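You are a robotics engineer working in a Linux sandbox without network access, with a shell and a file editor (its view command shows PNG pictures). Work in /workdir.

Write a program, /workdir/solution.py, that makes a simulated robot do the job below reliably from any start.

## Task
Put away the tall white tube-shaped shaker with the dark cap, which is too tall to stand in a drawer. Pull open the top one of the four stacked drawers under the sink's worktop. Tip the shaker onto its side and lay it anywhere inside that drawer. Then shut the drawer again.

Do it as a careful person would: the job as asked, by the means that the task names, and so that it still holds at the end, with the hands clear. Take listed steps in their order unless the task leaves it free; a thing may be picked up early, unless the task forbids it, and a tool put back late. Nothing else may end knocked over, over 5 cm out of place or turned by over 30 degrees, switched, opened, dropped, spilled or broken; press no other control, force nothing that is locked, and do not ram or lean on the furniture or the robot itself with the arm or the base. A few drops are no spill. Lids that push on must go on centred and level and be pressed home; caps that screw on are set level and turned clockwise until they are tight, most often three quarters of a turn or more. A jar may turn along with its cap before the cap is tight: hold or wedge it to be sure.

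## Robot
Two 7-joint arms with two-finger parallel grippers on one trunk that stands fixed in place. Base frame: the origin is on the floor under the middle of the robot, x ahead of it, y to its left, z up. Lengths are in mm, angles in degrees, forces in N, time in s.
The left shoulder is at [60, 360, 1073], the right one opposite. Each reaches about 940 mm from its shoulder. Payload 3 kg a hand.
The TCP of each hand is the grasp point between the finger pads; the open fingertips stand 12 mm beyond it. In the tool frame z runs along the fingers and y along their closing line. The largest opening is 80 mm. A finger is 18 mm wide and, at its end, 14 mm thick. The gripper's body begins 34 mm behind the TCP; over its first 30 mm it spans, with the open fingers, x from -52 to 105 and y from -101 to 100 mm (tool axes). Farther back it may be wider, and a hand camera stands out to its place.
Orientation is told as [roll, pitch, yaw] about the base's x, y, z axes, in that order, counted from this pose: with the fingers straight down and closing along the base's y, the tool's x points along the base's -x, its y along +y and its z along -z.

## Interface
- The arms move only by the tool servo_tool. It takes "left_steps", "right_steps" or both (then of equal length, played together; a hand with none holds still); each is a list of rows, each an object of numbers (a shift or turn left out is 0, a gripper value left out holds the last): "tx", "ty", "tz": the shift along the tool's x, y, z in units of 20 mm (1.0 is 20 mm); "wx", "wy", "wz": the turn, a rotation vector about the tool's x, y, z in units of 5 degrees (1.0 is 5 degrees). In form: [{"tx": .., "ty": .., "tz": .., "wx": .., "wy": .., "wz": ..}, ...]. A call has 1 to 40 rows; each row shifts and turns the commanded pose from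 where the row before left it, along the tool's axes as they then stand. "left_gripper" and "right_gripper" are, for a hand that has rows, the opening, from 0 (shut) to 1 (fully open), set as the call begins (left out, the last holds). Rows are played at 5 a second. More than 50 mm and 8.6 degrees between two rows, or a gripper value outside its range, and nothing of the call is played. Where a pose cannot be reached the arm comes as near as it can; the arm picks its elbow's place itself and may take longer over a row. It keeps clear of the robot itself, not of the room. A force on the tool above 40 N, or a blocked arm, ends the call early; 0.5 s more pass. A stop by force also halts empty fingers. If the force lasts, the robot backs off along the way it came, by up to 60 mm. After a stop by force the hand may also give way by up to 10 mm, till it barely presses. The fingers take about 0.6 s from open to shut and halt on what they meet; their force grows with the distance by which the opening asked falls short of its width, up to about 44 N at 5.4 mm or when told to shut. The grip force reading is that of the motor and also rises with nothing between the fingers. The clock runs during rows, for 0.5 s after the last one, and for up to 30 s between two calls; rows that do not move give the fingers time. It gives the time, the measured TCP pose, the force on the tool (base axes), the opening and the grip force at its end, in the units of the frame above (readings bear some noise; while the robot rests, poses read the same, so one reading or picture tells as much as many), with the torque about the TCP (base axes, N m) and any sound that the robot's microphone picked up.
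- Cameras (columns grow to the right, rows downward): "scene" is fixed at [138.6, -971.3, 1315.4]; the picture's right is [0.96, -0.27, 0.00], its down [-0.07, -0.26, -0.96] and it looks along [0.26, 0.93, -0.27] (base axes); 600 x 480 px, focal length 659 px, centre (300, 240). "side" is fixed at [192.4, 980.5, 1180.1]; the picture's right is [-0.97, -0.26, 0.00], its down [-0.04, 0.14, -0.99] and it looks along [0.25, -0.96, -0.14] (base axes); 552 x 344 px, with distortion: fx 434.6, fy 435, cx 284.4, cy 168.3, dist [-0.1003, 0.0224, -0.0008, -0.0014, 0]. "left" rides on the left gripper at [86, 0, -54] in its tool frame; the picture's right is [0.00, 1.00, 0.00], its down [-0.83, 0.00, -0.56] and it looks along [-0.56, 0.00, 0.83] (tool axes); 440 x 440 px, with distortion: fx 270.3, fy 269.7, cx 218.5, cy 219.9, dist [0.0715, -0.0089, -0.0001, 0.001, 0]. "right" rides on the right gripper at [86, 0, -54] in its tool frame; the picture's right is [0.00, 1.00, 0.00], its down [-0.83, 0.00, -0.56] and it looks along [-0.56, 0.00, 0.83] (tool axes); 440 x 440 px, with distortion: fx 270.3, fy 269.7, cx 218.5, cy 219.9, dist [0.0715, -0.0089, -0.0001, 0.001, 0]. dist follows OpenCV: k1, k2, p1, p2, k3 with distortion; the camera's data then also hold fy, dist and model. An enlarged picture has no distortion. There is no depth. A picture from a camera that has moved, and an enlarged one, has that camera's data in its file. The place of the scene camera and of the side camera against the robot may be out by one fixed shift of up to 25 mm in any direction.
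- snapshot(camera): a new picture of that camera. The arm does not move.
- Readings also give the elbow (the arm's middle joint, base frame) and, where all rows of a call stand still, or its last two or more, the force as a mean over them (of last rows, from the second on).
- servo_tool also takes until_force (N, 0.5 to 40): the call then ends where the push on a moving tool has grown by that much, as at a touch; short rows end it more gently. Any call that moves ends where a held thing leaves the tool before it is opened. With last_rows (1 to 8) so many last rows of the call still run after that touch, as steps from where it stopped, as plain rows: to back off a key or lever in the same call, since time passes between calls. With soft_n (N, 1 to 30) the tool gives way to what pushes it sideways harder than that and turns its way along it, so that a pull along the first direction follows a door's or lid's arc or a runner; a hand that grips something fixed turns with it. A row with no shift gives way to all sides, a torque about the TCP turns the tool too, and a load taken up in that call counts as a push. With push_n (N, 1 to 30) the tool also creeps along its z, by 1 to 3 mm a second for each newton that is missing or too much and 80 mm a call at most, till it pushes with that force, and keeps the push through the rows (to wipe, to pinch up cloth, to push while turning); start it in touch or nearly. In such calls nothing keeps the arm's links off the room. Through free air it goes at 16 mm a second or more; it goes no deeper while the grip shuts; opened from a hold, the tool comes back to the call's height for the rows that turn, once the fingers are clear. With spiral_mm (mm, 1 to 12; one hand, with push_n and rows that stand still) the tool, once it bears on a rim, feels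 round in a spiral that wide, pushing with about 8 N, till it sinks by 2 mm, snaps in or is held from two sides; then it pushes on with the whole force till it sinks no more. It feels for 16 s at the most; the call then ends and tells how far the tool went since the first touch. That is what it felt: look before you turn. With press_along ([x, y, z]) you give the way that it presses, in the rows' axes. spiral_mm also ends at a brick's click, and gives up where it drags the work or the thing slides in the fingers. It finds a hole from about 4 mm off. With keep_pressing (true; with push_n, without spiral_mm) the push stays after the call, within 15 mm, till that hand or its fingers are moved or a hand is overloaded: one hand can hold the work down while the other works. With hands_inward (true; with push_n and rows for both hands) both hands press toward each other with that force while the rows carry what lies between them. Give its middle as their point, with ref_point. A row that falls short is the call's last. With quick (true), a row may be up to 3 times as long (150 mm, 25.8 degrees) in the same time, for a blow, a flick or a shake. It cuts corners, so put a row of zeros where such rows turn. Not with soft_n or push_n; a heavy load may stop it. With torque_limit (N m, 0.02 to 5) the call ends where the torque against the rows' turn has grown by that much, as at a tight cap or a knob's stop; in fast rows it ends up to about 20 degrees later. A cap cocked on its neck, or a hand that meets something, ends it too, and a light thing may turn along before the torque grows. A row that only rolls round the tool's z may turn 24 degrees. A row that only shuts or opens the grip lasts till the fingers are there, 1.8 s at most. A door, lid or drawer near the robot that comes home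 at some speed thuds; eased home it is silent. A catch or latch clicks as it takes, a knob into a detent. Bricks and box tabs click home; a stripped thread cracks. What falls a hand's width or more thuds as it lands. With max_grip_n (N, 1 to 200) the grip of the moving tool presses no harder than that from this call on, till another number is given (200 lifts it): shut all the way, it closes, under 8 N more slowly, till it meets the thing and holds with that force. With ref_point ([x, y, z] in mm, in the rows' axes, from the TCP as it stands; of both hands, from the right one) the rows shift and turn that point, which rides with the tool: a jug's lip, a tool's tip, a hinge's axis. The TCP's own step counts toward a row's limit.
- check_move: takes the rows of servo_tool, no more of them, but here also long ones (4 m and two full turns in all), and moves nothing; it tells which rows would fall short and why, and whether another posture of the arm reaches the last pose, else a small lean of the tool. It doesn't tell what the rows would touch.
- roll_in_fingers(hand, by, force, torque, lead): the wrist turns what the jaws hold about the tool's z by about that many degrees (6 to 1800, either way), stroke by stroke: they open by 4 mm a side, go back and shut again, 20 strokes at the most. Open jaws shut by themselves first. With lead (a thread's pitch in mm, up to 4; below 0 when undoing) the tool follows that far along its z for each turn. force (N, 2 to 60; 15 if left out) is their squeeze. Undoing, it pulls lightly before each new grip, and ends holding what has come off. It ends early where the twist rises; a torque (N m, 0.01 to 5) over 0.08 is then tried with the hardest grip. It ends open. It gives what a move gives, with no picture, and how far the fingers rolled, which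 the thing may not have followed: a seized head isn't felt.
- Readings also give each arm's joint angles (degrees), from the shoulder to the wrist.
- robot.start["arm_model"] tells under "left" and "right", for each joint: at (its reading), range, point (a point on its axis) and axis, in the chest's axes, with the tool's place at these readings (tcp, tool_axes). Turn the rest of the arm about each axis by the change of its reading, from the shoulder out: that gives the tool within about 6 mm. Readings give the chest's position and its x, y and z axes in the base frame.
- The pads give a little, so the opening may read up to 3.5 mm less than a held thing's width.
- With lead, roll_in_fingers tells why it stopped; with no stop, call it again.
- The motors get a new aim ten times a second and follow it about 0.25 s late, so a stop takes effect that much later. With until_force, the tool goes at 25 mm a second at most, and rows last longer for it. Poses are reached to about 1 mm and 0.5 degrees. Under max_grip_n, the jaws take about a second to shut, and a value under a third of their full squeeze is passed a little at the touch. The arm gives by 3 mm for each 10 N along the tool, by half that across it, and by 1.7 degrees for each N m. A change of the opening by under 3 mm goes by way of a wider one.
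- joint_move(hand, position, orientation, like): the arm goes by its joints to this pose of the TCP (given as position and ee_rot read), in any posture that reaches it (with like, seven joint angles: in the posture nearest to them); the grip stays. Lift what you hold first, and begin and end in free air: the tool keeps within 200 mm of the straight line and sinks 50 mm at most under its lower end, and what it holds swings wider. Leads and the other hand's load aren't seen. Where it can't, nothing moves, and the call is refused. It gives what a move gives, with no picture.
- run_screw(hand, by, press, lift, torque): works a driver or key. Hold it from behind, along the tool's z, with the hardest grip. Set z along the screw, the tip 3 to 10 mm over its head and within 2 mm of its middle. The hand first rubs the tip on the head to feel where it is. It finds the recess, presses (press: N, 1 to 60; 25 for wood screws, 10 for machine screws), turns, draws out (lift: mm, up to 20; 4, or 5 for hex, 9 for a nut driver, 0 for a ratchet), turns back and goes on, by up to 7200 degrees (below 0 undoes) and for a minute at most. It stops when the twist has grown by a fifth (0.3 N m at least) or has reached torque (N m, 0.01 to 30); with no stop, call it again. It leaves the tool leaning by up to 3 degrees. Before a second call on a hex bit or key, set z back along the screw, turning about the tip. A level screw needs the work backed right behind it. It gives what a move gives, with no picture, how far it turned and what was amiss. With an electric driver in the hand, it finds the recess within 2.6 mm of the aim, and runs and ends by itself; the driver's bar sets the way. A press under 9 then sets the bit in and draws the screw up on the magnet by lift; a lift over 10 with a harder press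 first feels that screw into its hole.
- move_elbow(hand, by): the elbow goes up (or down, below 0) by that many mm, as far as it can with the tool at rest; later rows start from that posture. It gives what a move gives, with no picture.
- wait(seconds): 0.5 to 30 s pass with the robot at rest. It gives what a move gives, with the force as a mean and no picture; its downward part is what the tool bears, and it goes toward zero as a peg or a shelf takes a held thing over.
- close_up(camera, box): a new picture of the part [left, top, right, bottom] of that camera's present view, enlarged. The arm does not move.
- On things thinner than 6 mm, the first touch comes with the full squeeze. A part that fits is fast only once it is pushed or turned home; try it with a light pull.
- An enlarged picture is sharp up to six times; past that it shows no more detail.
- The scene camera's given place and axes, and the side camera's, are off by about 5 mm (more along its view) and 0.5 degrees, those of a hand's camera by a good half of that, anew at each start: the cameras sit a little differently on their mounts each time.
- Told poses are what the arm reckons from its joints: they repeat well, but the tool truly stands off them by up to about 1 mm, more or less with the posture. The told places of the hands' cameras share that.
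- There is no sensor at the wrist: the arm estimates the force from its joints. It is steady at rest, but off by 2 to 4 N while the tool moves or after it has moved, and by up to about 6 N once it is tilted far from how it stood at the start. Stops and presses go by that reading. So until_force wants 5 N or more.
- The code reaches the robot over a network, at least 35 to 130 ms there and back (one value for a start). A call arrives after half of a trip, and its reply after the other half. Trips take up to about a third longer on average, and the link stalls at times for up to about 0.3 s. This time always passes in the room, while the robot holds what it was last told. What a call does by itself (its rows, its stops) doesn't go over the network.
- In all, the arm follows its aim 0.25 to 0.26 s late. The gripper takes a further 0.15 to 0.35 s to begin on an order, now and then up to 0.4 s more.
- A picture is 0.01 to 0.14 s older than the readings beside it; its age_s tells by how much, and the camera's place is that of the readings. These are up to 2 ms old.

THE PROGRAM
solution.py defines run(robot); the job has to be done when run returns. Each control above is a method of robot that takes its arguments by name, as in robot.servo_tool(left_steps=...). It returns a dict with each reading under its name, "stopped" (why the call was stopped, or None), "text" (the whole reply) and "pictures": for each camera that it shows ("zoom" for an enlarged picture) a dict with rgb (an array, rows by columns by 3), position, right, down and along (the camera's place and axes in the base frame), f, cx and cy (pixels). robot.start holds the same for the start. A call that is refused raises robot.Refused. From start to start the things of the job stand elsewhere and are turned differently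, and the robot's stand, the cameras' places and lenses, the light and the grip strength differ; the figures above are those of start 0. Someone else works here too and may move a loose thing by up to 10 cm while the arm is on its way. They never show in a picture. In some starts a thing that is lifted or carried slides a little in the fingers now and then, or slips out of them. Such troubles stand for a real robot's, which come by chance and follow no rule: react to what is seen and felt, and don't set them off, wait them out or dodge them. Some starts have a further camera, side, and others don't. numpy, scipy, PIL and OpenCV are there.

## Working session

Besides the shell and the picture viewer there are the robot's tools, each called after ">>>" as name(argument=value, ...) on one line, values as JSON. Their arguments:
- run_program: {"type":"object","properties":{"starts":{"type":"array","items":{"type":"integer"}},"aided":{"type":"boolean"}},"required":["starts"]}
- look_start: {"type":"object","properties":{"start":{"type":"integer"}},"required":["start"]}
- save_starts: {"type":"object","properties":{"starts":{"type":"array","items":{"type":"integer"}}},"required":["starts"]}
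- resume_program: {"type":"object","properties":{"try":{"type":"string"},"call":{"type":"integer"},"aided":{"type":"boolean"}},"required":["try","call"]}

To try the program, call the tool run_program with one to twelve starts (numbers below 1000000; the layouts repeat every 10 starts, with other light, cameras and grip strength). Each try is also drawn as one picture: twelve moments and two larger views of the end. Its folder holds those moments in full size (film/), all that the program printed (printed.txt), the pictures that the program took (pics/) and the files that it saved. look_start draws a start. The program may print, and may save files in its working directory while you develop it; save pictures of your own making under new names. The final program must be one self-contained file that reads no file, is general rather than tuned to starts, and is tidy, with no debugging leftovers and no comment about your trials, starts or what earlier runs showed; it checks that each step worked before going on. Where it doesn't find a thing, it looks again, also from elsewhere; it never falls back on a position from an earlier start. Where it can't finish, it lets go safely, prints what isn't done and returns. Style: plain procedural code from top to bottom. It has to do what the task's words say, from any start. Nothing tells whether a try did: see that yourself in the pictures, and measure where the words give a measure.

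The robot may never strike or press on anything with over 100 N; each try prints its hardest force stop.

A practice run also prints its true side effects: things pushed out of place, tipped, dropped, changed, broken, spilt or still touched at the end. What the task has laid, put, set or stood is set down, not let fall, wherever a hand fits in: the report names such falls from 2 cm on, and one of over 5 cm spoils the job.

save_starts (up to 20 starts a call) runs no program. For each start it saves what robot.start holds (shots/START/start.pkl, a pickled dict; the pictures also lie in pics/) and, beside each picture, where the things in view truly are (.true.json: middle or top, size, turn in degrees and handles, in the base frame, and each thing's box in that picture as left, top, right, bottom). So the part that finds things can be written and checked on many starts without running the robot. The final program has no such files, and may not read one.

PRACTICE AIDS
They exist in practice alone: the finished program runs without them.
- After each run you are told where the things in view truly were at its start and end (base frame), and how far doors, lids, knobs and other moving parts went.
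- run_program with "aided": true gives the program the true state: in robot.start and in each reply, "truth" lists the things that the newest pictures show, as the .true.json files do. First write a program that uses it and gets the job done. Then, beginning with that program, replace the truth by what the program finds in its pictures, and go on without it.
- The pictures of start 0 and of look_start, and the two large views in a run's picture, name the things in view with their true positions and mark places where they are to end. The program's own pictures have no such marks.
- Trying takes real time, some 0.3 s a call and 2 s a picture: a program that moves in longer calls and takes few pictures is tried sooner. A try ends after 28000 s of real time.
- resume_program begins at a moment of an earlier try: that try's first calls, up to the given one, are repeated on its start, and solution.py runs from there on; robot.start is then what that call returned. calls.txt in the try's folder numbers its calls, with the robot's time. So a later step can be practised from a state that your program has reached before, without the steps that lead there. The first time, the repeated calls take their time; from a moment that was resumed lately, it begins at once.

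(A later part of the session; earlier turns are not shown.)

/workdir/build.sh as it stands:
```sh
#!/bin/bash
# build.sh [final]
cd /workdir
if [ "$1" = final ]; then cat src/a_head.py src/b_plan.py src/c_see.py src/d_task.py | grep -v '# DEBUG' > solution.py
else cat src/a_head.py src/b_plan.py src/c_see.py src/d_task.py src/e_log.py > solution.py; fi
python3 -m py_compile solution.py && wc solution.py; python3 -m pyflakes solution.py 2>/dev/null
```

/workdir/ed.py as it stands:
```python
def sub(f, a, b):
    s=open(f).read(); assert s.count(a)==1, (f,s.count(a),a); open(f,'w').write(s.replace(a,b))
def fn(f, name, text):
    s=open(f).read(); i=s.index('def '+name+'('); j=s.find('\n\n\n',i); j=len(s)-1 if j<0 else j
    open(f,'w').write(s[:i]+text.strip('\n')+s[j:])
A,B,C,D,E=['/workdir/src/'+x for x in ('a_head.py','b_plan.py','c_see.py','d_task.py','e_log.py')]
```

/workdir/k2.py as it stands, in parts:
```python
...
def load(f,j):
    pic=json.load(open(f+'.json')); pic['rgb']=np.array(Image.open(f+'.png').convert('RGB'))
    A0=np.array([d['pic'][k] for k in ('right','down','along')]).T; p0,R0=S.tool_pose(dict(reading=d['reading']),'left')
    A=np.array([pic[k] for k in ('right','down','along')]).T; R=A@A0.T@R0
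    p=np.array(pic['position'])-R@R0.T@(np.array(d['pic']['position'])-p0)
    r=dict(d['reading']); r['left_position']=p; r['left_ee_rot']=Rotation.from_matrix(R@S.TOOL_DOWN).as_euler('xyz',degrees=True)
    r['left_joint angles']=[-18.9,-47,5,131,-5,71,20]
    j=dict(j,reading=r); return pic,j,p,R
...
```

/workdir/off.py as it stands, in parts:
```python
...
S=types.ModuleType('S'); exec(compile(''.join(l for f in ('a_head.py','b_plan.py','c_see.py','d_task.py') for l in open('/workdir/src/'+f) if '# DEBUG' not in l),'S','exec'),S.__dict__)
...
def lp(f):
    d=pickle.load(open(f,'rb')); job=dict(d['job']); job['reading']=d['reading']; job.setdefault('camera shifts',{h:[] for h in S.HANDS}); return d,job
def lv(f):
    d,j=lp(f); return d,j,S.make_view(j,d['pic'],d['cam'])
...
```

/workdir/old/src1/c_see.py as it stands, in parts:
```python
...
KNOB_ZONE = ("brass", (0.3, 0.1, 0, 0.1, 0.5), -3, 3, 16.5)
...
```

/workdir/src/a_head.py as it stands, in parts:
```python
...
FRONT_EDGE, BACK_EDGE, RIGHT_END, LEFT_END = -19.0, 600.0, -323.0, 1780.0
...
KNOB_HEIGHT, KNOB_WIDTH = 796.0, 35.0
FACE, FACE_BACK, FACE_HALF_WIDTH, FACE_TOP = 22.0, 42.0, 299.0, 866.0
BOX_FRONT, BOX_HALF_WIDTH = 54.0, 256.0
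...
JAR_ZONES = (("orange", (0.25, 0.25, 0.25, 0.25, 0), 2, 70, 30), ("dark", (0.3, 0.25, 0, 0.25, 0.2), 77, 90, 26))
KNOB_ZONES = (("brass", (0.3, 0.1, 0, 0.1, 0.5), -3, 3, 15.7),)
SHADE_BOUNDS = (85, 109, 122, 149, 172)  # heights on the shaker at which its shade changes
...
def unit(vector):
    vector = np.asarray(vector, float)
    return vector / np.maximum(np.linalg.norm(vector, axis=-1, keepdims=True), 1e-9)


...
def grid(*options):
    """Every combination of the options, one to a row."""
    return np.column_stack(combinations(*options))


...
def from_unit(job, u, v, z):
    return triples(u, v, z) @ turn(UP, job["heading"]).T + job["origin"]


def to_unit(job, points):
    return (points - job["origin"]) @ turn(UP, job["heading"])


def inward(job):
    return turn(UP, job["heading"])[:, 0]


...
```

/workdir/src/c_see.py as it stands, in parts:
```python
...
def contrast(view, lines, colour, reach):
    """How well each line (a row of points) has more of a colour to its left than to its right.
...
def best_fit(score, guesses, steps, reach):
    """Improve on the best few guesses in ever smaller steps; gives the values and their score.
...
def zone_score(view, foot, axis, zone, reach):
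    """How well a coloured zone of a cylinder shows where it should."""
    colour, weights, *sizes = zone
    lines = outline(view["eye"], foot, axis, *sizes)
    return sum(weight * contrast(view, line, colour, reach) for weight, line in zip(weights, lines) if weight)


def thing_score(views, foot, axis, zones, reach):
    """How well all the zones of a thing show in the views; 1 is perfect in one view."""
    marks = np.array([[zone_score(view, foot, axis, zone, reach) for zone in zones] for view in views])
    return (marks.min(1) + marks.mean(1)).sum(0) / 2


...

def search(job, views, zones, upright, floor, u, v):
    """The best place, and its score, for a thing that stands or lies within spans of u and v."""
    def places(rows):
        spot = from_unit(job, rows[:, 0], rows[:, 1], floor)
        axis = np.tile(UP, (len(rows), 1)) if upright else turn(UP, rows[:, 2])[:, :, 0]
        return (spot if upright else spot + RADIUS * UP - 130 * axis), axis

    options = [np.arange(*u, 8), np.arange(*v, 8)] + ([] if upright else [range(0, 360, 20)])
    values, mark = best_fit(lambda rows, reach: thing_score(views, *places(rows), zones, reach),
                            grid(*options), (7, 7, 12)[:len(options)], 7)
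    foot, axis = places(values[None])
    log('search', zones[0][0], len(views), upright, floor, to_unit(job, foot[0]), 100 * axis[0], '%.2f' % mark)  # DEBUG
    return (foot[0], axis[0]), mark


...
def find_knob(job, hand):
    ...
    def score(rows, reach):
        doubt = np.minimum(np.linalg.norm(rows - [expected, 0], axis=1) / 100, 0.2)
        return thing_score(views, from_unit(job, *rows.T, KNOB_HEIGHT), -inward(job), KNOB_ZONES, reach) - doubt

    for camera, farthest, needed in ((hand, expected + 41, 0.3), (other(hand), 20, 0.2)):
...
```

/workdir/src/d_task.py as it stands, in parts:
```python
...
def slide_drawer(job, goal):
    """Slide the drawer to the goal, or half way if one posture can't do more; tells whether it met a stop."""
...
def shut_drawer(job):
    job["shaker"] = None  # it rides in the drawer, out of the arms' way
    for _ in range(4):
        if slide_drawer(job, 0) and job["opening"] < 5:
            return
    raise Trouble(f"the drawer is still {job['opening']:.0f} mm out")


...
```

```bash
cd /workdir && cat > e33.py <<'EOF'
from ed import *
sub(A,'KNOB_ZONES = (("brass", (0.3, 0.1, 0, 0.1, 0.5), -3, 3, 15.7),)','KNOB_ZONE = ("brass", (0.3, 0.1, 0, 0.1, 0.5), -3, 3, 15.7)')
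sub(C,'''def search(job, views''','''def drawer_score(job, view, rows, reach):
    """How well the knob and the far top edge of the drawer's face show, for rows of the knob's (u, v)."""
    in_front = to_unit(job, view["eye"])[0] < rows[:, :1] + FACE
    knob = zone_score(view, from_unit(job, *rows.T, KNOB_HEIGHT), -inward(job), KNOB_ZONE, reach)
    u = rows[:, :1] + np.where(in_front, FACE_BACK, FACE)
    edge = from_unit(job, u, np.where(in_front, 1, -1) * np.linspace(-90, 90, 9), FACE_TOP)
    steepness = np.maximum(unit(view["eye"] - edge[:, 4])[:, 2], 0) ** 2
    return in_front[:, 0] * knob + (u[:, 0] < FRONT_EDGE - 20) * steepness * contrast(view, edge, "orange", reach)


def search(job, views''')
EOF
python3 e33.py; cat > k5.py <<'EOF'
from off import *
C=pickle.load(open('knobs.pkl','rb'))
def find(j,views,expected,far,f):
    def score(rows,reach):
        doubt=np.minimum(np.linalg.norm(rows-[expected,0],axis=1)/100,0.2)
        return sum(f(j,v,rows,reach) for v in views)-doubt
    return S.best_fit(score,S.grid(np.arange(expected-40,far,4),range(-24,25,4)),(3,3),4)
old=lambda j,v,rows,reach:S.zone_score(v,S.from_unit(j,*rows.T,796),-S.inward(j),S.KNOB_ZONE,reach)
if __name__=='__main__':
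  R=[]
  for name,j,v,k in C:
    v=dict(v,brass=v['brass'].astype(np.float32),orange=v['orange'].astype(np.float32))
    eye=S.to_unit(j,v['eye'])
    if eye[2]>1100: continue
    row=[]
    for f in (old,S.drawer_score):
        for off in (0,-20,20):
            e=min(k[0]+off,0) if off else -j['opening']
            (u,w),m=find(j,[v],e,e+41,f); row+=[u-k[0],w-k[1],m]
    R.append(row)
    r=np.reshape(row,(6,3))
    if (np.abs(r[3:,:2])>7).any() or r[3,2]<0.45: print(name,eye-[k[0],0,0],' '.join('(%.0f %.0f %.2f)'%tuple(x) for x in r))
  R=np.array(R).reshape(-1,6,3)
  print('rms u',np.sqrt((R[...,0]**2).mean(0)),'max',np.abs(R[...,0]).max(0),'rms v',np.sqrt((R[...,1]**2).mean(0)),'min mark',100*R[...,2].min(0),'<.3',(R[...,2]<0.3).sum(0))
EOF
python3 k5.py
```

```text
010_start28/15_left.pkl [-135.2  -21.4  797.2] (-2 0 0.75) (-21 -1 0.56) (-1 0 0.58) (-2 0 0.75) (-21 -1 0.56) (-1 0 0.58)
010_start28/16_left.pkl [-130.7  -35.   800. ] (-1 -0 0.75) (-9 -2 0.65) (2 0 0.52) (-1 -0 0.75) (-9 -2 0.65) (2 0 0.52)
010_start28/29_left.pkl [-136.5    3.2  797.3] (-8 2 0.61) (-11 2 0.60) (-5 2 0.47) (-8 2 0.61) (-11 2 0.60) (-5 2 0.47)
010_start28/30_left.pkl [-145.1  -15.2  796.7] (-7 -0 0.72) (-8 -0 0.62) (-5 -0 0.54) (-7 -0 0.72) (-8 -0 0.62) (-5 -0 0.54)
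011_start34/12_left.pkl [-24.1  68.3 907.8] (1 -8 0.33) (1 -16 0.20) (20 -12 0.21) (1 -8 0.43) (1 -16 0.30) (1 -16 0.30)
011_start34/13_left.pkl [ -2.2  65.5 908.3] (-1 2 0.27) (-1 2 0.28) (-1 2 0.27) (-1 2 0.39) (-1 2 0.39) (-1 2 0.39)
011_start38/11_left.pkl [-131.1  -22.4  797.4] (2 -1 0.56) (-19 -2 0.54) (13 -0 0.42) (2 -1 0.56) (-19 -2 0.54) (13 -0 0.42)
011_start38/12_left.pkl [-133.7  -21.5  797.2] (2 -1 0.70) (-19 -2 0.56) (3 -1 0.54) (2 -1 0.70) (-19 -2 0.56) (3 -1 0.54)
012_start45/10_left.pkl [-141.6   -1.   797.9] (-6 1 0.65) (-15 1 0.64) (-10 1 0.52) (-6 1 0.65) (-15 1 0.64) (-10 1 0.52)
012_start48/23_left.pkl [-138.9    4.2  792.3] (1 -0 0.53) (-21 -2 0.45) (20 1 0.44) (1 -0 0.53) (-21 -2 0.45) (20 1 0.44)
012_start48/24_left.pkl [-135.8    1.9  796. ] (1 0 0.42) (-18 3 0.49) (1 0 0.42) (1 0 0.42) (-18 3 0.49) (1 0 0.42)
012_start58/27_left.pkl [-135.7    5.8  792.1] (-4 -1 0.78) (-8 -1 0.70) (-6 -1 0.65) (-4 -1 0.78) (-8 -1 0.70) (-6 -1 0.65)
014_start68/49_left.pkl [-132.8   14.2  781.8] (-2 -0 0.76) (-10 1 0.60) (-2 -0 0.63) (-2 -0 0.76) (-10 1 0.60) (-2 -0 0.63)
014_start68/50_left.pkl [-133.2   12.8  782.7] (-3 -0 0.73) (-11 1 0.62) (-4 -0 0.73) (-3 -0 0.73) (-11 1 0.62) (-4 -0 0.73)
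014_start74/10_left.pkl [-113.4   34.   921.3] (-68 10 0.05) (2 2 0.51) (2 2 0.53) (-62 0 0.04) (2 2 0.51) (2 2 0.53)
015_start87/12_left.pkl [ -3.5  28.9 934.2] (-2 -1 0.48) (-2 4 0.30) (-2 -5 0.28) (-1 -1 0.84) (-1 3 0.66) (-2 -8 0.64)
015_start87/27_left.pkl [ -8.4  37.3 931.8] (-2 3 0.47) (-2 3 0.34) (-2 -7 0.33) (-2 2 0.69) (-2 -7 0.59) (-2 -7 0.59)
015_start88/09_left.pkl [-137.1   17.6  777.9] (-2 1 0.64) (-8 2 0.52) (-2 1 0.64) (-2 1 0.64) (-8 2 0.52) (-2 1 0.64)
015_start88/10_left.pkl [-138.7   15.4  785.8] (1 -1 0.60) (-20 -2 0.50) (12 -2 0.45) (1 -1 0.60) (-20 -2 0.50) (12 -2 0.45)
017_start103/12_left.pkl [-47.   35.6 924.9] (1 0 0.35) (22 -12 0.17) (23 -7 0.20) (1 0 0.35) (-2 19 0.25) (23 -7 0.20)
017_start103/27_left.pkl [-44.1  35.7 925.1] (-3 -1 0.20) (22 -11 0.12) (21 -7 0.18) (-3 -1 0.41) (-3 -1 0.26) (-3 -1 0.23)
103/060 [-48.6  34.1 925.3] (-0 -1 0.33) (20 -11 0.24) (20 -11 0.32) (-4 -1 0.43) (-4 -1 0.33) (20 -11 0.32)
103/105 [-24.   35.3 925.4] (2 -8 0.37) (3 -15 0.24) (22 -7 0.25) (1 0 0.65) (2 -16 0.48) (2 -16 0.48)
103/115 [-42.9  32.7 924.4] (1 -0 0.31) (-1 15 0.13) (15 -10 0.20) (-2 -2 0.38) (-1 15 0.31) (-1 15 0.31)
rms u [4.4 4.8 5.8 4.  3.8 3. ] max [68.1 22.  26.4 61.6 21.4 23.1] rms v [1.3 2.5 2.6 1.1 2.2 2.1] min mark [ 4.8 12.2 12.8  4.3 25.2 19.6] <.3 [ 6 23 25  1  5  6]
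```

```bash
cd /workdir && cat > k6.py <<'EOF'
from k5 import *
def mk(k,p,dz,g):
    def f(job,view,rows,reach):
        in_front = S.to_unit(job, view["eye"])[0] < rows[:, :1] + S.FACE
        knob = old(job,view,rows,reach)
        u = rows[:, :1] + np.where(in_front, S.FACE_BACK, S.FACE)
        edge = S.from_unit(job, u, np.where(in_front, 1, -1) * np.linspace(-90, 90, 9), S.FACE_TOP+dz)
        st = np.maximum(S.unit(view["eye"] - edge[:, 4])[:, 2], 0) ** p
        return in_front[:, 0] * knob + g*(u[:, 0] < S.FRONT_EDGE - 20) * st * S.contrast(view, edge, "orange", k*reach)
    return f
D=[(n,j,dict(v,brass=v['brass'].astype(np.float32),orange=v['orange'].astype(np.float32)),k) for n,j,v,k in C if 860<v['eye'][2]<1100 and k[0]<-100 and '74/10' not in n]
print(len(D))
P=[(1,2,0,1),(1,2,-1,1),(2,2,0,1),(2,2,-1,1),(3,2,-1,1),(2,2,-1,2),(3,2,-1,2),(2,1,-1,1)]
for par in P[int(sys.argv[1])::2]:
    f=mk(*par); R=[]
    for name,j,v,k in D:
        R.append([[*(x[0]-k[:2]),x[1]] for x in [find(j,[v],e,e+41,f) for e in (-j['opening'],k[0]-20,k[0]+20)]])
    R=np.array(R)
    print(par,'mean u',R[...,0].mean(0),'rms u',np.sqrt((R[...,0]**2).mean(0)),'max',np.abs(R[...,0]).max(0),'max v',np.abs(R[...,1]).max(0),'min mark',100*R[...,2].min(0),'<.3',(R[...,2]<0.3).sum(0),flush=True)
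EOF
python3 k6.py 0 > a.txt & python3 k6.py 1 > b.txt; wait; cat a.txt b.txt
```

```text
144
(1, 2, 0, 1) mean u [-1.  -1.1 -0.6] rms u [1.5 1.6 2.9] max [ 4.   4.1 23.1] max v [ 7.9 18.7 16. ] min mark [34.9 25.2 19.6] <.3 [0 5 6]
(2, 2, 0, 1) mean u [-1.  -1.2 -0.9] rms u [1.6 1.7 2.3] max [ 4.2  4.7 19.9] max v [ 7.9 16.  16. ] min mark [36.3 27.5 20.5] <.3 [0 4 6]
(3, 2, -1, 1) mean u [-1.  -1.2 -0.9] rms u [1.6 1.7 2.3] max [ 4.   4.2 19.9] max v [ 7.9 16.2 16.2] min mark [36.5 28.2 20.8] <.3 [0 1 3]
(3, 2, -1, 2) mean u [-1.  -1.1 -1. ] rms u [1.5 1.6 1.6] max [3.9 3.9 3.9] max v [ 7.9 16.2 16.2] min mark [47.9 39.5 32.2] <.3 [0 0 0]
144
(1, 2, -1, 1) mean u [-0.8 -0.9 -0.6] rms u [1.4 2.1 2.2] max [ 3.6 17.8 19.9] max v [15.4 17.6 16.2] min mark [39.3 22.1 22.7] <.3 [0 7 8]
(2, 2, -1, 1) mean u [-1.  -1.1 -0.8] rms u [1.5 1.6 2.3] max [ 3.7  3.9 19.9] max v [ 7.9 15.4 17.2] min mark [40.  24.6 20.8] <.3 [0 2 4]
(2, 2, -1, 2) mean u [-0.8 -1.  -0.8] rms u [1.4 1.5 1.4] max [3.6 3.6 3.5] max v [ 7.9 17.6 15.4] min mark [53.1 34.2 32.2] <.3 [0 0 0]
(2, 1, -1, 1) mean u [-0.9 -1.  -0.9] rms u [1.4 1.5 1.4] max [3.6 3.6 3.6] max v [ 7.9 17.6 15.3] min mark [54.1 38.6 33.2] <.3 [0 0 0]
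```

```bash
cd /workdir && cat > e34.py <<'EOF'
from ed import *
fn(C,'drawer_score','''
def drawer_score(job, view, rows, reach):
    """How well the knob and the far top edge of the drawer's face show, for rows of the knob's (u, v)."""
    in_front = to_unit(job, view["eye"])[0] < rows[:, :1] + FACE
    knob = zone_score(view, from_unit(job, *rows.T, KNOB_HEIGHT), -inward(job), KNOB_ZONE, reach)
    u = rows[:, :1] + np.where(in_front, FACE_BACK, FACE)
    edge = from_unit(job, u, np.where(in_front, 1, -1) * np.linspace(-90, 90, 9), FACE_TOP)
    steepness = np.maximum(unit(view["eye"] - edge[:, 4])[:, 2], 0)
    return in_front[:, 0] * knob + (u[:, 0] < FRONT_EDGE - 20) * steepness * contrast(view, edge, "orange", 2 * reach)
''')
sub(A,"22.0, 42.0, 299.0, 866.0","22.0, 42.0, 299.0, 865.0")
EOF
python3 e34.py; cat > k7.py <<'EOF'
from off import *
for r in sorted(glob.glob('runs/01[25]_*'))[int(sys.argv[1])::2]:
    seen=set()
    for f in sorted(glob.glob(r+'/*.pkl'))[6:]:
        d,j=lp(f)
        if j['origin'] is None or d['cam'] not in S.HANDS or d['pic']['position'][2]<1250 or 'top sink unit drawer' not in d['truth']: continue
        key=(d['cam'],round(j['opening']/50))
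        if key in seen: continue
        seen.add(key); d,j,v=lv(f)
        k=S.to_unit(j,np.array(d['truth']['top sink unit drawer']['handles'][0]))
        us=np.arange(-340,20,1.); rows=np.column_stack([us,0*us]); s=S.drawer_score(j,v,rows,4/3); far=np.abs(us-k[0])>12
        print(f[5:],'eye',S.to_unit(j,v['eye']).round(),'true %.0f'%k[0],'near %.0f %.2f'%(us[~far][s[~far].argmax()]-k[0],s[~far].max()),'far %.0f %.2f'%(us[far][s[far].argmax()]-k[0],s[far].max()))
EOF
python3 k7.py 0 > a.txt & python3 k7.py 1 > b.txt; wait; cat a.txt b.txt | sort | cut -c1-130
```

```text
012_start40/07_left.pkl eye [-265.  428. 1333.] true -3 near 1 0.53 far -108 0.21
012_start40/08_right.pkl eye [-264. -372. 1328.] true -3 near 4 0.66 far -135 0.24
012_start40/13_left.pkl eye [-266.  427. 1333.] true -303 near -11 0.00 far 270 0.03
012_start40/14_right.pkl eye [-265. -371. 1329.] true -303 near -11 0.00 far 310 0.02
012_start41/07_left.pkl eye [-314.  576. 1333.] true 0 near -1 0.70 far -99 0.08
012_start41/08_right.pkl eye [-308. -222. 1330.] true 0 near -1 0.59 far -123 0.24
012_start41/11_left.pkl eye [-315.  575. 1334.] true -288 near 1 0.81 far 56 0.31
012_start41/12_right.pkl eye [-308. -222. 1330.] true -288 near -11 0.00 far 261 0.04
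012_start42/07_left.pkl eye [-327.  178. 1331.] true 3 near -3 0.43 far -176 0.20
012_start42/08_right.pkl eye [-888. -385. 1329.] true 3 near 12 0.68 far 15 0.72
012_start42/11_left.pkl eye [-327.  179. 1332.] true -297 near -11 0.00 far 270 0.04
012_start42/12_right.pkl eye [-888. -385. 1329.] true -297 near -4 0.76 far -26 0.59
012_start43/07_left.pkl eye [-161.  527. 1330.] true 1 near 0 0.45 far -115 0.23
012_start43/08_right.pkl eye [-166. -276. 1334.] true 1 near -4 0.62 far -126 0.33
012_start43/13_left.pkl eye [-163.  526. 1331.] true -297 near -12 0.00 far 293 0.08
012_start43/14_right.pkl eye [-166. -275. 1335.] true -297 near -12 0.00 far 240 0.01
012_start44/07_left.pkl eye [-208.  573. 1327.] true -2 near 1 0.48 far -63 0.22
012_start44/08_right.pkl eye [-216. -225. 1330.] true -2 near 1 0.58 far -117 0.36
012_start44/13_left.pkl eye [-208.  572. 1329.] true -301 near 4 0.29 far 195 0.05
012_start44/14_right.pkl eye [-216. -225. 1330.] true -301 near -12 0.00 far 298 0.04
012_start45/07_left.pkl eye [-328.  176. 1331.] true 2 near -3 0.50 far -175 0.22
012_start45/08_right.pkl eye [-891. -389. 1330.] true 2 near 11 0.65 far 14 0.65
012_start45/11_left.pkl eye [-328.  177. 1331.] true -296 near -12 0.00 far 270 0.03
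012_start45/12_right.pkl eye [-891. -390. 1330.] true -296 near 4 0.76 far 12 0.64
012_start46/07_left.pkl eye [-518.  529. 1329.] true -1 near 9 0.54 far 13 0.51
012_start46/08_right.pkl eye [-510. -272. 1327.] true -1 near -3 0.57 far 13 0.46
012_start46/11_left.pkl eye [-518.  529. 1329.] true -299 near 2 0.60 far 25 0.12
012_start46/12_right.pkl eye [-510. -273. 1327.] true -299 near -3 0.76 far 87 0.23
012_start47/07_left.pkl eye [-214.  574. 1328.] true -1 near -2 0.49 far -69 0.17
012_start47/08_right.pkl eye [-218. -226. 1331.] true -1 near -1 0.71 far -120 0.39
012_start47/13_left.pkl eye [-213.  574. 1329.] true -301 near 2 0.51 far 267 0.02
012_start47/14_right.pkl eye [-218. -227. 1331.] true -301 near -12 0.00 far 299 0.02
012_start48/07_left.pkl eye [-494.  197. 1331.] true -1 near 10 0.43 far 12 0.41
012_start48/08_right.pkl eye [  71. -371. 1331.] true -1 near -12 0.00 far -90 0.02
012_start48/11_left.pkl eye [-494.  198. 1331.] true -256 near -3 1.30 far -18 0.27
012_start48/12_right.pkl eye [  72. -372. 1331.] true -256 near 2 0.08 far 84 0.02
012_start49/07_left.pkl eye [-369.  527. 1333.] true 1 near 4 0.59 far 12 0.24
012_start49/08_right.pkl eye [-362. -273. 1328.] true 1 near -7 0.58 far -13 0.41
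012_start49/11_left.pkl eye [-370.  527. 1333.] true -297 near 2 0.77 far -24 0.36
012_start49/12_right.pkl eye [-362. -273. 1328.] true -297 near -12 0.00 far 310 0.02
012_start57/07_left.pkl eye [-214.  579. 1331.] true 1 near -4 0.59 far 18 0.17
012_start57/08_right.pkl eye [-217. -224. 1332.] true 1 near -1 0.69 far -121 0.33
012_start57/13_left.pkl eye [-213.  579. 1332.] true -299 near 1 0.57 far 228 0.04
012_start57/14_right.pkl eye [-216. -224. 1332.] true -299 near -12 0.00 far 272 0.04
012_start58/07_left.pkl eye [-493.  195. 1332.] true -2 near 11 0.54 far 12 0.53
012_start58/08_right.pkl eye [  70. -372. 1331.] true -2 near -12 0.00 far -95 0.02
012_start58/11_left.pkl eye [-493.  194. 1333.] true -257 near -2 0.68 far 91 0.18
012_start58/12_right.pkl eye [  70. -372. 1330.] true -257 near -1 0.08 far 82 0.02
015_start80/07_left.pkl eye [-267.  429. 1332.] true -3 near 3 0.54 far -104 0.20
015_start80/08_right.pkl eye [-266. -374. 1333.] true -3 near 5 0.73 far -135 0.29
015_start80/13_left.pkl eye [-268.  430. 1332.] true -303 near -11 0.00 far 276 0.03
015_start80/14_right.pkl eye [-266. -373. 1332.] true -303 near -11 0.00 far 213 0.03
015_start81/07_left.pkl eye [-315.  580. 1329.] true -2 near 0 0.39 far -46 0.16
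015_start81/08_right.pkl eye [-318. -224. 1330.] true -2 near 5 0.67 far 12 0.23
015_start81/11_left.pkl eye [-315.  580. 1331.] true -300 near -2 0.78 far 12 0.12
015_start81/12_right.pkl eye [-318. -223. 1330.] true -300 near -12 0.00 far 207 0.04
015_start82/07_left.pkl eye [-330.  175. 1329.] true 2 near -3 0.51 far -101 0.25
015_start82/08_right.pkl eye [-890. -397. 1328.] true 2 near 11 0.53 far 16 0.55
015_start82/11_left.pkl eye [-328.  175. 1331.] true -298 near -12 0.00 far 267 0.04
015_start82/12_right.pkl eye [-889. -396. 1328.] true -298 near 2 0.59 far -23 0.48
015_start83/07_right.pkl eye [-170. -272. 1331.] true 1 near -3 0.52 far -127 0.29
015_start83/12_left.pkl eye [-160.  525. 1332.] true -298 near -12 0.00 far 277 0.04
015_start83/13_right.pkl eye [-170. -271. 1331.] true -298 near -12 0.00 far 209 0.02
015_start84/07_left.pkl eye [-216.  579. 1331.] true -0 near -3 0.53 far 19 0.19
015_start84/08_right.pkl eye [-212. -223. 1329.] true -0 near -1 0.63 far -117 0.38
015_start84/13_left.pkl eye [-215.  578. 1332.] true -299 near 2 0.59 far 190 0.04
015_start84/14_right.pkl eye [-212. -223. 1328.] true -299 near -12 0.00 far 306 0.03
015_start85/07_left.pkl eye [-325.  177. 1326.] true 0 near 3 0.58 far 13 0.23
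015_start85/08_right.pkl eye [-896. -393. 1330.] true 0 near 12 0.65 far 14 0.65
015_start85/11_left.pkl eye [-325.  177. 1326.] true -299 near -12 0.00 far 265 0.03
015_start85/12_right.pkl eye [-896. -392. 1330.] true -299 near -5 0.76 far -13 0.56
015_start86/07_left.pkl eye [-511.  525. 1326.] true 3 near -4 0.57 far 12 0.35
015_start86/08_right.pkl eye [-512. -273. 1331.] true 3 near -3 0.49 far 12 0.34
015_start86/11_left.pkl eye [-511.  525. 1327.] true -296 near -4 0.60 far 86 0.21
015_start86/12_right.pkl eye [-512. -274. 1331.] true -296 near -3 0.76 far 87 0.15
015_start87/07_left.pkl eye [-219.  574. 1330.] true -2 near 1 0.38 far -72 0.24
015_start87/08_right.pkl eye [-218. -229. 1331.] true -2 near -1 0.69 far -121 0.35
015_start87/13_left.pkl eye [-218.  574. 1330.] true -299 near 1 0.59 far 168 0.08
015_start87/14_right.pkl eye [-218. -229. 1331.] true -299 near -11 0.00 far 207 0.02
015_start88/07_left.pkl eye [-498.  202. 1332.] true -3 near -4 0.45 far 12 0.34
015_start88/08_right.pkl eye [  60. -371. 1331.] true -3 near -12 0.00 far -90 0.02
015_start88/11_left.pkl eye [-498.  201. 1331.] true -259 near -2 1.32 far -19 0.21
015_start88/12_right.pkl eye [  60. -371. 1331.] true -259 near 10 0.24 far 13 0.12
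015_start89/07_left.pkl eye [-365.  527. 1332.] true 2 near -3 0.46 far 12 0.17
015_start89/08_right.pkl eye [-364. -277. 1328.] true 2 near -6 0.63 far -13 0.33
015_start89/11_left.pkl eye [-366.  527. 1331.] true -297 near -2 0.11 far 298 0.03
015_start89/12_right.pkl eye [-363. -276. 1327.] true -297 near -12 0.00 far 262 0.01
```

```bash
cd /workdir && cat > e35.py <<'EOF'
from ed import *
sub(C,'''        doubt = np.minimum(np.linalg.norm(rows - [expected, 0], axis=1) / 100, 0.2)
        return thing_score(views, from_unit(job, *rows.T, KNOB_HEIGHT), -inward(job), KNOB_ZONES, reach) - doubt
''','''        doubt = np.minimum(np.abs(rows - [expected, 0]) / 100, 0.2).sum(1)
        return sum(drawer_score(job, view, rows, reach) for view in views) - doubt
''')
sub(D,'''        if slide_drawer(job, 0) and job["opening"] < 5:
''','''        if slide_drawer(job, 0) and job["opening"] < 15:  # against its stop, and seen to be in
''')
EOF
python3 e35.py; ./build.sh; cat > k8.py <<'EOF'
from off import *
C=pickle.load(open('knobs.pkl','rb'))
def find(j,views,expected,far):
    def score(rows,reach):
        doubt=np.minimum(np.abs(rows-[expected,0])/100,0.2).sum(1)
        return sum(S.drawer_score(j,v,rows,reach) for v in views)-doubt
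    return S.best_fit(score,S.grid(np.arange(expected-40,far,4),range(-24,25,4)),(3,3),4)
R=[]
for name,j,v,k in C:
    v=dict(v,brass=v['brass'].astype(np.float32),orange=v['orange'].astype(np.float32))
    if v['eye'][2]>1100 or '74/10' in name: continue
    r=np.array([[*(x[0]-k[:2]),x[1]] for x in [find(j,[v],e,e+41) for e in (-j['opening'],k[0]-20,min(0,k[0]+20))]]); R.append(r)
    if np.abs(r[0,:2]).max()>5 or r[0,2]<0.5: print(name,S.to_unit(j,v['eye'])-[k[0],0,0],' '.join('(%.0f %.0f %.2f)'%tuple(x) for x in r))
R=np.array(R)
print(len(R),'mean u',R[...,0].mean(0),'rms u',np.sqrt((R[...,0]**2).mean(0)),'max',np.abs(R[...,0]).max(0),'max v',np.abs(R[...,1]).max(0),'min mark',100*R[...,2].min(0),'<.3',(R[...,2]<0.3).sum(0),flush=True)
EOF
python3 k8.py
```

```text
 1212  7834 60857 solution.py
010_start28/30_left.pkl [-145.1  -15.2  796.7] (-7 -0 0.71) (-9 -1 0.61) (-6 -0 0.54)
011_start34/12_left.pkl [-24.1  68.3 907.8] (1 -8 0.58) (1 -8 0.38) (1 -8 0.40)
012_start45/10_left.pkl [-141.6   -1.   797.9] (-5 1 0.64) (-14 1 0.64) (-11 1 0.53)
012_start48/23_left.pkl [-138.9    4.2  792.3] (5 -0 0.44) (-21 -2 0.44) (20 1 0.44)
012_start48/24_left.pkl [-135.8    1.9  796. ] (1 0 0.42) (-19 3 0.47) (1 0 0.42)
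293 mean u [-0.8 -1.5 -0.7] rms u [1.7 3.8 2.7] max [ 7.4 23.4 20.1] max v [7.9 8.  8.1] min mark [42.1 37.  33.1] <.3 [0 0 0]
```

```bash
cd /workdir && cat inj.sh src/f_inject.py; tail -45 solution.py | head -3; for d in runs/014_*; do echo $d $(cat $d/printed.txt | tr '\n' ' ' | cut -c1-250); done; tail -42 runs/014_start66/solution.py | grep -n "FAULT" | head -3
```

```text
#!/bin/bash
cd /workdir; ./build.sh; python3 -c "
import sys; open('solution.py','a').write(open('src/f_inject.py').read() % sys.argv[1])" "$1"; python3 -m py_compile solution.py

FAULTS = %s
import os
KEY = [None]
_run, _order, _survey, _lower, _find_held = run, order, survey, lower_and_release, find_held_shaker
STATE = {"legs": 0, "done": False}
def run(robot):
    n = int(os.getcwd().split("start")[-1]) if "start" in os.getcwd() else int(abs(robot.start["left_position"][0] * 10))
    KEY[0] = FAULTS[n %% len(FAULTS)]
    print("fault", KEY[0], os.getcwd())
    _run(robot)
def drop(job):
    STATE["done"] = True; log("INJECT drop", to_unit(job, tool_pose(job, job["hand"])[0]), 100 * tool_pose(job, job["hand"])[1] @ job["held"][1])
    set_fingers(job, job["hand"], 66); set_fingers(job, job["hand"], 0)
def order(job, control, **a):
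    kind, value = KEY[0]
    if kind == "knob" and not STATE["done"] and a.get("soft_n") == 8 and (job["opening"] > 100) == bool(value):
        STATE["done"] = True; key = job["hand"] + "_steps"; rows = a[key]; log("INJECT knob")
        _order(job, control, **{**a, key: rows[:len(rows) // 2]}); set_fingers(job, job["hand"], 50)
        if not value:
            _order(job, control, **{**a, key: rows[len(rows) // 2:]}); return set_fingers(job, job["hand"], 0)
        return None
    stopped = _order(job, control, **a)
    if kind == "leg" and control == "joint_move" and job["held"] and not STATE["done"]:
        if (tool_pose(job, job["hand"])[1] @ job["held"][1])[2] < value:
            drop(job)
    return stopped
def survey(job):
    _survey(job)
    kind, value = KEY[0]
    if kind == "moved" and job["opening"] > 100 and not STATE["done"]:
        STATE["done"] = True; log("INJECT moved")
        job["shaker"] = (job["shaker"][0] + turn(UP, job["heading"]) @ [*value, 0], job["shaker"][1])
def lower_and_release(job, places, rotation):
    kind, value = KEY[0]
    if kind == "descent" and not STATE["done"]:
        glide(job, job["hand"], [(p, rotation) for p in places[:value]]); drop(job)
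        glide(job, job["hand"], [(p, rotation) for p in places[:value][::-1]])
    _lower(job, places, rotation)


import pickle, time
runs/014_start66 fault ('leg', 0.9) /workdir/runs/014_start66 Trouble: the shaker slipped out of the fingers. The shaker lies in the top drawer, and the drawer is shut.
runs/014_start67 fault ('leg', 0.7) /workdir/runs/014_start67 Trouble: the shaker slipped out of the fingers. The shaker lies in the top drawer, and the drawer is shut.
runs/014_start68 fault ('leg', 0.4) /workdir/runs/014_start68 Trouble: the worktop's corner is not to be seen. Trouble: the shaker slipped out of the fingers. The shaker lies in the top drawer, and the drawer is shut.
runs/014_start69 fault ('descent', 1) /workdir/runs/014_start69 Trouble: the shaker slipped out. The shaker lies in the top drawer, and the drawer is shut.
runs/014_start70 fault ('descent', 8) /workdir/runs/014_start70 Trouble: the shaker slipped out. The shaker lies in the top drawer, and the drawer is shut.
runs/014_start71 fault ('moved', (70, 70)) /workdir/runs/014_start71 Trouble: no clear way was found to the shaker. The shaker lies in the top drawer, and the drawer is shut.
runs/014_start72 fault ('moved', (100, 0)) /workdir/runs/014_start72 Trouble: the shaker is not seen where it was. The shaker lies in the top drawer, and the drawer is shut.
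runs/014_start73 fault ('moved', (-20, -95)) /workdir/runs/014_start73 The shaker lies in the top drawer, and the drawer is shut.
runs/014_start74 fault ('knob', 0) /workdir/runs/014_start74 Trouble: the knob slipped out of the fingers. Trouble: the drawer is not as far out as was thought. The shaker lies in the top drawer, and the drawer is shut.
runs/014_start75 fault ('knob', 1) /workdir/runs/014_start75 Trouble: the knob slipped out of the fingers. The shaker lies in the top drawer, and the drawer is shut.
runs/014_start76 fault ('leg', 0.8) /workdir/runs/014_start76 Trouble: the shaker slipped out of the fingers. Trouble: the shaker did not come up with the hand. The shaker lies in the top drawer, and the drawer is shut.
5:FAULTS = [("leg",0.9),("leg",0.7),("leg",0.4),("descent",1),("descent",8),("moved",(70,70)),("moved",(100,0)),("moved",(-20,-95)),("knob",0),("knob",1),("leg",0.8)]
12:    KEY[0] = FAULTS[n % len(FAULTS)]
```

```bash
cd /workdir && ./inj.sh '[("knob",0),("knob",1),("none",0)]'
```

```text
 1212  7834 60857 solution.py
```

>>> run_program(starts=[113,123,133,143,118,138,117,127,173,114], aided=true)

```text
start 113: the program ran to its end; ended at 220 s after 129 calls; force stops 0; side effects: none; picture: runs/018_start113/film.png
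truly, at the start (base frame, mm): top sink unit drawer middle [725.0, -129.0, 778.0], slid to 0.0 (shut 0.0, open 475.0); garlic powder shaker middle [856.0, 213.0, 994.0], turned 70.0 degrees; garlic shaker flip lid middle [857.0, 213.0, 1084.0], turned to -0.0 degrees (shut 0.0, open 135.0); garlic shaker cap middle [856.0, 213.0, 1071.0], turned 70.0 degrees; lid middle [888.0, -230.0, 993.0], turned 90.0 degrees; mustard jar middle [888.0, -230.0, 953.0], turned 90.0 degrees
truly, at the end (base frame, mm): top sink unit drawer middle [725.0, -129.0, 778.0], slid to 0.0 (shut 0.0, open 475.0); garlic powder shaker middle [652.0, -223.0, 786.0], turned 141.0 degrees
truly, parts that move: top sink unit drawer slides from 0 (shut) to 475 (open) mm: 0 at the start, 0 to 298.8 on the way, 0 at the end; garlic shaker flip lid turns from 0 (shut) to 135 (open) degrees: -0 at the start, -0 to -0 on the way, 0 at the end; second sink unit drawer slides from 0 (shut) to 475 (open) mm: 0 at the start, 0 to 0 on the way, 0 at the end; third sink unit drawer slides from 0 (shut) to 475 (open) mm: 0 at the start, 0 to 0 on the way, 0 at the end; tap spout turns from 0 (shut) to 60 (open) degrees: 0 at the start, 0 to 0 on the way, 0 at the end; tap lever turns from 0 (shut) to 40 (open) degrees: -0 at the start, -0 to -0 on the way, -0 at the end
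fault ('none', 0) /workdir/runs/018_start113
The shaker lies in the top drawer, and the drawer is shut.

start 123: the program ran to its end; ended at 261 s after 151 calls; force stops 0; side effects: none; picture: runs/018_start123/film.png
truly, at the start (base frame, mm): top sink unit drawer middle [725.0, -129.0, 778.0], slid to 0.0 (shut 0.0, open 475.0); garlic powder shaker middle [856.0, 213.0, 994.0], turned 70.0 degrees; garlic shaker flip lid middle [857.0, 213.0, 1084.0], turned to -0.0 degrees (shut 0.0, open 135.0); garlic shaker cap middle [856.0, 213.0, 1071.0], turned 70.0 degrees; lid middle [888.0, -230.0, 993.0], turned 90.0 degrees; mustard jar middle [888.0, -230.0, 953.0], turned 90.0 degrees
truly, at the end (base frame, mm): top sink unit drawer middle [725.0, -129.0, 778.0], slid to 0.0 (shut 0.0, open 475.0); garlic powder shaker middle [677.0, -145.0, 786.0], turned 140.0 degrees
truly, parts that move: top sink unit drawer slides from 0 (shut) to 475 (open) mm: 0 at the start, 0 to 297.1 on the way, 0 at the end; garlic shaker flip lid turns from 0 (shut) to 135 (open) degrees: -0 at the start, -0 to -0 on the way, 0 at the end; second sink unit drawer slides from 0 (shut) to 475 (open) mm: 0 at the start, 0 to 0 on the way, 0 at the end; third sink unit drawer slides from 0 (shut) to 475 (open) mm: 0 at the start, 0 to 0 on the way, 0 at the end; tap spout turns from 0 (shut) to 60 (open) degrees: 0 at the start, 0 to 0 on the way, 0 at the end; tap lever turns from 0 (shut) to 40 (open) degrees: -0 at the start, -0 to -0 on the way, -0 at the end
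fault ('knob', 0) /workdir/runs/018_start123
Trouble: the knob slipped out of the fingers.
Trouble: the drawer is not as far out as was thought.
The shaker lies in the top drawer, and the drawer is shut.

start 133: the program ran to its end; ended at 250 s after 150 calls; force stops 0; side effects: none; picture: runs/018_start133/film.png
truly, at the start (base frame, mm): top sink unit drawer middle [725.0, -129.0, 778.0], slid to 0.0 (shut 0.0, open 475.0); garlic powder shaker middle [856.0, 213.0, 994.0], turned 70.0 degrees; garlic shaker flip lid middle [857.0, 213.0, 1084.0], turned to -0.0 degrees (shut 0.0, open 135.0); garlic shaker cap middle [856.0, 213.0, 1071.0], turned 70.0 degrees; lid middle [888.0, -230.0, 993.0], turned 90.0 degrees; mustard jar middle [888.0, -230.0, 953.0], turned 90.0 degrees
truly, at the end (base frame, mm): top sink unit drawer middle [725.0, -129.0, 778.0], slid to 0.1 (shut 0.0, open 475.0); garlic powder shaker middle [655.0, -274.0, 786.0], turned 141.0 degrees
truly, parts that move: top sink unit drawer slides from 0 (shut) to 475 (open) mm: 0 at the start, 0 to 300.3 on the way, 0.1 at the end; garlic shaker flip lid turns from 0 (shut) to 135 (open) degrees: -0 at the start, -0 to -0 on the way, 0 at the end; second sink unit drawer slides from 0 (shut) to 475 (open) mm: 0 at the start, 0 to 0 on the way, 0 at the end; third sink unit drawer slides from 0 (shut) to 475 (open) mm: 0 at the start, 0 to 0 on the way, 0 at the end; tap lever turns from 0 (shut) to 40 (open) degrees: -0 at the start, -0 to -0 on the way, -0 at the end; tap spout turns from 0 (shut) to 60 (open) degrees: 0 at the start, 0 to 0 on the way, 0 at the end
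fault ('knob', 1) /workdir/runs/018_start133
Trouble: the knob slipped out of the fingers.
The shaker lies in the top drawer, and the drawer is shut.

start 143: the program ran to its end; ended at 230 s after 133 calls; force stops 0; side effects: none; picture: runs/018_start143/film.png
truly, at the start (base frame, mm): top sink unit drawer middle [725.0, -128.0, 778.0], slid to 0.0 (shut 0.0, open 475.0); garlic powder shaker middle [856.0, 213.0, 994.0], turned 70.0 degrees; garlic shaker flip lid middle [857.0, 213.0, 1084.0], turned to -0.0 degrees (shut 0.0, open 135.0); garlic shaker cap middle [856.0, 213.0, 1071.0], turned 70.0 degrees; lid middle [888.0, -230.0, 993.0], turned 90.0 degrees; mustard jar middle [888.0, -230.0, 953.0], turned 90.0 degrees
truly, at the end (base frame, mm): top sink unit drawer middle [725.0, -128.0, 778.0], slid to 0.1 (shut 0.0, open 475.0)
truly, parts that move: top sink unit drawer slides from 0 (shut) to 475 (open) mm: 0 at the start, 0 to 298.9 on the way, 0.1 at the end; garlic shaker flip lid turns from 0 (shut) to 135 (open) degrees: -0 at the start, -0 to -0 on the way, 0 at the end; second sink unit drawer slides from 0 (shut) to 475 (open) mm: 0 at the start, 0 to 0 on the way, 0 at the end; third sink unit drawer slides from 0 (shut) to 475 (open) mm: 0 at the start, 0 to 0 on the way, 0 at the end; tap spout turns from 0 (shut) to 60 (open) degrees: 0 at the start, 0 to 0 on the way, 0 at the end; tap lever turns from 0 (shut) to 40 (open) degrees: -0 at the start, -0 to -0 on the way, -0 at the end
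fault ('none', 0) /workdir/runs/018_start143
The shaker lies in the top drawer, and the drawer is shut.

start 118: the program ran to its end; ended at 179 s after 110 calls; force stops 0; side effects: none; picture: runs/018_start118/film.png
truly, at the start (base frame, mm): top sink unit drawer middle [705.0, -250.0, 778.0], slid to 0.0 (shut 0.0, open 475.0); garlic powder shaker middle [834.0, -139.0, 994.0], turned -39.0 degrees; lid middle [715.0, -205.0, 993.0], turned 45.0 degrees; mustard jar middle [715.0, -205.0, 953.0], turned 45.0 degrees; garlic shaker flip lid middle [834.0, -140.0, 1084.0], turned to -0.0 degrees (shut 0.0, open 135.0); garlic shaker cap middle [834.0, -139.0, 1071.0], turned -39.0 degrees
truly, at the end (base frame, mm): top sink unit drawer middle [705.0, -250.0, 778.0], slid to 0.1 (shut 0.0, open 475.0); garlic powder shaker middle [758.0, -131.0, 786.0], turned 90.0 degrees
truly, parts that move: top sink unit drawer slides from 0 (shut) to 475 (open) mm: 0 at the start, 0 to 257.5 on the way, 0.1 at the end; garlic shaker flip lid turns from 0 (shut) to 135 (open) degrees: -0 at the start, -0 to -0 on the way, 0 at the end; second sink unit drawer slides from 0 (shut) to 475 (open) mm: 0 at the start, 0 to 0 on the way, 0 at the end; third sink unit drawer slides from 0 (shut) to 475 (open) mm: 0 at the start, 0 to 0 on the way, 0 at the end
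fault ('knob', 1) /workdir/runs/018_start118
Trouble: the knob slipped out of the fingers.
The shaker lies in the top drawer, and the drawer is shut.

start 138: the program ran to its end; ended at 210 s after 132 calls; force stops 0; side effects: none; picture: runs/018_start138/film.png
truly, at the start (base frame, mm): top sink unit drawer middle [705.0, -250.0, 778.0], slid to 0.0 (shut 0.0, open 475.0); garlic powder shaker middle [834.0, -139.0, 994.0], turned -39.0 degrees; lid middle [715.0, -205.0, 993.0], turned 45.0 degrees; mustard jar middle [715.0, -205.0, 953.0], turned 45.0 degrees; garlic shaker flip lid middle [834.0, -140.0, 1084.0], turned to -0.0 degrees (shut 0.0, open 135.0); garlic shaker cap middle [834.0, -139.0, 1071.0], turned -39.0 degrees
truly, at the end (base frame, mm): top sink unit drawer middle [705.0, -250.0, 778.0], slid to 0.0 (shut 0.0, open 475.0); garlic powder shaker middle [753.0, -121.0, 786.0], turned -89.0 degrees
truly, parts that move: top sink unit drawer slides from 0 (shut) to 475 (open) mm: 0 at the start, 0 to 253.5 on the way, 0 at the end; garlic shaker flip lid turns from 0 (shut) to 135 (open) degrees: -0 at the start, -0 to -0 on the way, 0 at the end; second sink unit drawer slides from 0 (shut) to 475 (open) mm: 0 at the start, 0 to 0 on the way, 0 at the end; third sink unit drawer slides from 0 (shut) to 475 (open) mm: 0 at the start, 0 to 0 on the way, 0 at the end
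fault ('knob', 0) /workdir/runs/018_start138
Trouble: the knob slipped out of the fingers.
Trouble: the drawer is not as far out as was thought.
The shaker lies in the top drawer, and the drawer is shut.

start 117: the program ran to its end; ended at 295 s after 172 calls; force stops 0; side effects: none; picture: runs/018_start117/film.png
truly, at the start (base frame, mm): top sink unit drawer middle [775.0, -178.0, 778.0], slid to 0.0 (shut 0.0, open 475.0); garlic powder shaker middle [755.0, 147.0, 994.0], turned 123.0 degrees; garlic shaker flip lid middle [756.0, 148.0, 1084.0], turned to -0.0 degrees (shut 0.0, open 135.0); garlic shaker cap middle [755.0, 147.0, 1071.0], turned 123.0 degrees; lid middle [750.0, -86.0, 993.0], turned 90.0 degrees; mustard jar middle [750.0, -86.0, 953.0], turned 90.0 degrees
truly, at the end (base frame, mm): top sink unit drawer middle [775.0, -178.0, 778.0], slid to 0.1 (shut 0.0, open 475.0); garlic powder shaker middle [718.0, -185.0, 786.0], turned 139.0 degrees
truly, parts that move: top sink unit drawer slides from 0 (shut) to 475 (open) mm: 0 at the start, 0 to 298.8 on the way, 0.1 at the end; garlic shaker flip lid turns from 0 (shut) to 135 (open) degrees: -0 at the start, -0 to -0 on the way, 0 at the end; second sink unit drawer slides from 0 (shut) to 475 (open) mm: 0 at the start, 0 to 0 on the way, 0 at the end; third sink unit drawer slides from 0 (shut) to 475 (open) mm: 0 at the start, 0 to 0 on the way, 0 at the end
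fault ('knob', 0) /workdir/runs/018_start117
Trouble: the knob slipped out of the fingers.
Trouble: the drawer is not as far out as was thought.
The shaker lies in the top drawer, and the drawer is shut.

start 127: the program ran to its end; ended at 267 s after 154 calls; force stops 0; side effects: none; picture: runs/018_start127/film.png
truly, at the start (base frame, mm): top sink unit drawer middle [775.0, -178.0, 778.0], slid to 0.0 (shut 0.0, open 475.0); garlic powder shaker middle [755.0, 147.0, 994.0], turned 123.0 degrees; garlic shaker flip lid middle [756.0, 148.0, 1084.0], turned to -0.0 degrees (shut 0.0, open 135.0); garlic shaker cap middle [755.0, 147.0, 1071.0], turned 123.0 degrees; lid middle [750.0, -86.0, 993.0], turned 90.0 degrees; mustard jar middle [750.0, -86.0, 953.0], turned 90.0 degrees
truly, at the end (base frame, mm): top sink unit drawer middle [775.0, -178.0, 778.0], slid to 0.0 (shut 0.0, open 475.0); garlic powder shaker middle [721.0, -216.0, 787.0], turned -141.0 degrees
truly, parts that move: top sink unit drawer slides from 0 (shut) to 475 (open) mm: 0 at the start, 0 to 299.8 on the way, 0 at the end; garlic shaker flip lid turns from 0 (shut) to 135 (open) degrees: -0 at the start, -0 to -0 on the way, 0 at the end; second sink unit drawer slides from 0 (shut) to 475 (open) mm: 0 at the start, 0 to 0 on the way, 0 at the end; third sink unit drawer slides from 0 (shut) to 475 (open) mm: 0 at the start, 0 to 0 on the way, 0 at the end
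fault ('knob', 1) /workdir/runs/018_start127
Trouble: the knob slipped out of the fingers.
The shaker lies in the top drawer, and the drawer is shut.

start 173: the program ran to its end; ended at 212 s after 131 calls; force stops 0; side effects: none; picture: runs/018_start173/film.png
truly, at the start (base frame, mm): top sink unit drawer middle [725.0, -129.0, 778.0], slid to 0.0 (shut 0.0, open 475.0); garlic powder shaker middle [856.0, 213.0, 994.0], turned 70.0 degrees; garlic shaker flip lid middle [857.0, 213.0, 1084.0], turned to -0.0 degrees (shut 0.0, open 135.0); garlic shaker cap middle [856.0, 213.0, 1071.0], turned 70.0 degrees; lid middle [888.0, -230.0, 993.0], turned 90.0 degrees; mustard jar middle [888.0, -230.0, 953.0], turned 90.0 degrees
truly, at the end (base frame, mm): top sink unit drawer middle [725.0, -129.0, 778.0], slid to -0.0 (shut 0.0, open 475.0); garlic powder shaker middle [665.0, -136.0, 786.0], turned 140.0 degrees
truly, parts that move: top sink unit drawer slides from 0 (shut) to 475 (open) mm: 0 at the start, 0 to 298.3 on the way, -0 at the end; garlic shaker flip lid turns from 0 (shut) to 135 (open) degrees: -0 at the start, -0 to -0 on the way, 0 at the end; second sink unit drawer slides from 0 (shut) to 475 (open) mm: 0 at the start, 0 to 0 on the way, 0 at the end; third sink unit drawer slides from 0 (shut) to 475 (open) mm: 0 at the start, 0 to 0 on the way, 0 at the end; tap spout turns from 0 (shut) to 60 (open) degrees: 0 at the start, 0 to 0 on the way, 0 at the end; tap lever turns from 0 (shut) to 40 (open) degrees: -0 at the start, -0 to -0 on the way, -0 at the end
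fault ('none', 0) /workdir/runs/018_start173
The shaker lies in the top drawer, and the drawer is shut.

start 114: the program ran to its end; ended at 314 s after 183 calls; force stops 0; side effects: none; picture: runs/018_start114/film.png
truly, at the start (base frame, mm): top sink unit drawer middle [775.0, -178.0, 778.0], slid to 0.0 (shut 0.0, open 475.0); garlic powder shaker middle [889.0, 70.0, 994.0], turned 36.0 degrees; garlic shaker flip lid middle [890.0, 69.0, 1084.0], turned to -0.0 degrees (shut 0.0, open 135.0); garlic shaker cap middle [889.0, 70.0, 1071.0], turned 36.0 degrees
truly, at the end (base frame, mm): top sink unit drawer middle [775.0, -178.0, 778.0], slid to 0.0 (shut 0.0, open 475.0); garlic powder shaker middle [708.0, -282.0, 786.0], turned 141.0 degrees
truly, parts that move: top sink unit drawer slides from 0 (shut) to 475 (open) mm: 0 at the start, 0 to 295.8 on the way, 0 at the end; garlic shaker flip lid turns from 0 (shut) to 135 (open) degrees: -0 at the start, -0 to -0 on the way, -0 at the end; second sink unit drawer slides from 0 (shut) to 475 (open) mm: 0 at the start, 0 to 0 on the way, 0 at the end; third sink unit drawer slides from 0 (shut) to 475 (open) mm: 0 at the start, 0 to 0 on the way, 0 at the end
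fault ('knob', 0) /workdir/runs/018_start114
Trouble: the knob slipped out of the fingers.
Trouble: the drawer is not as far out as was thought.
The shaker lies in the top drawer, and the drawer is shut.
```

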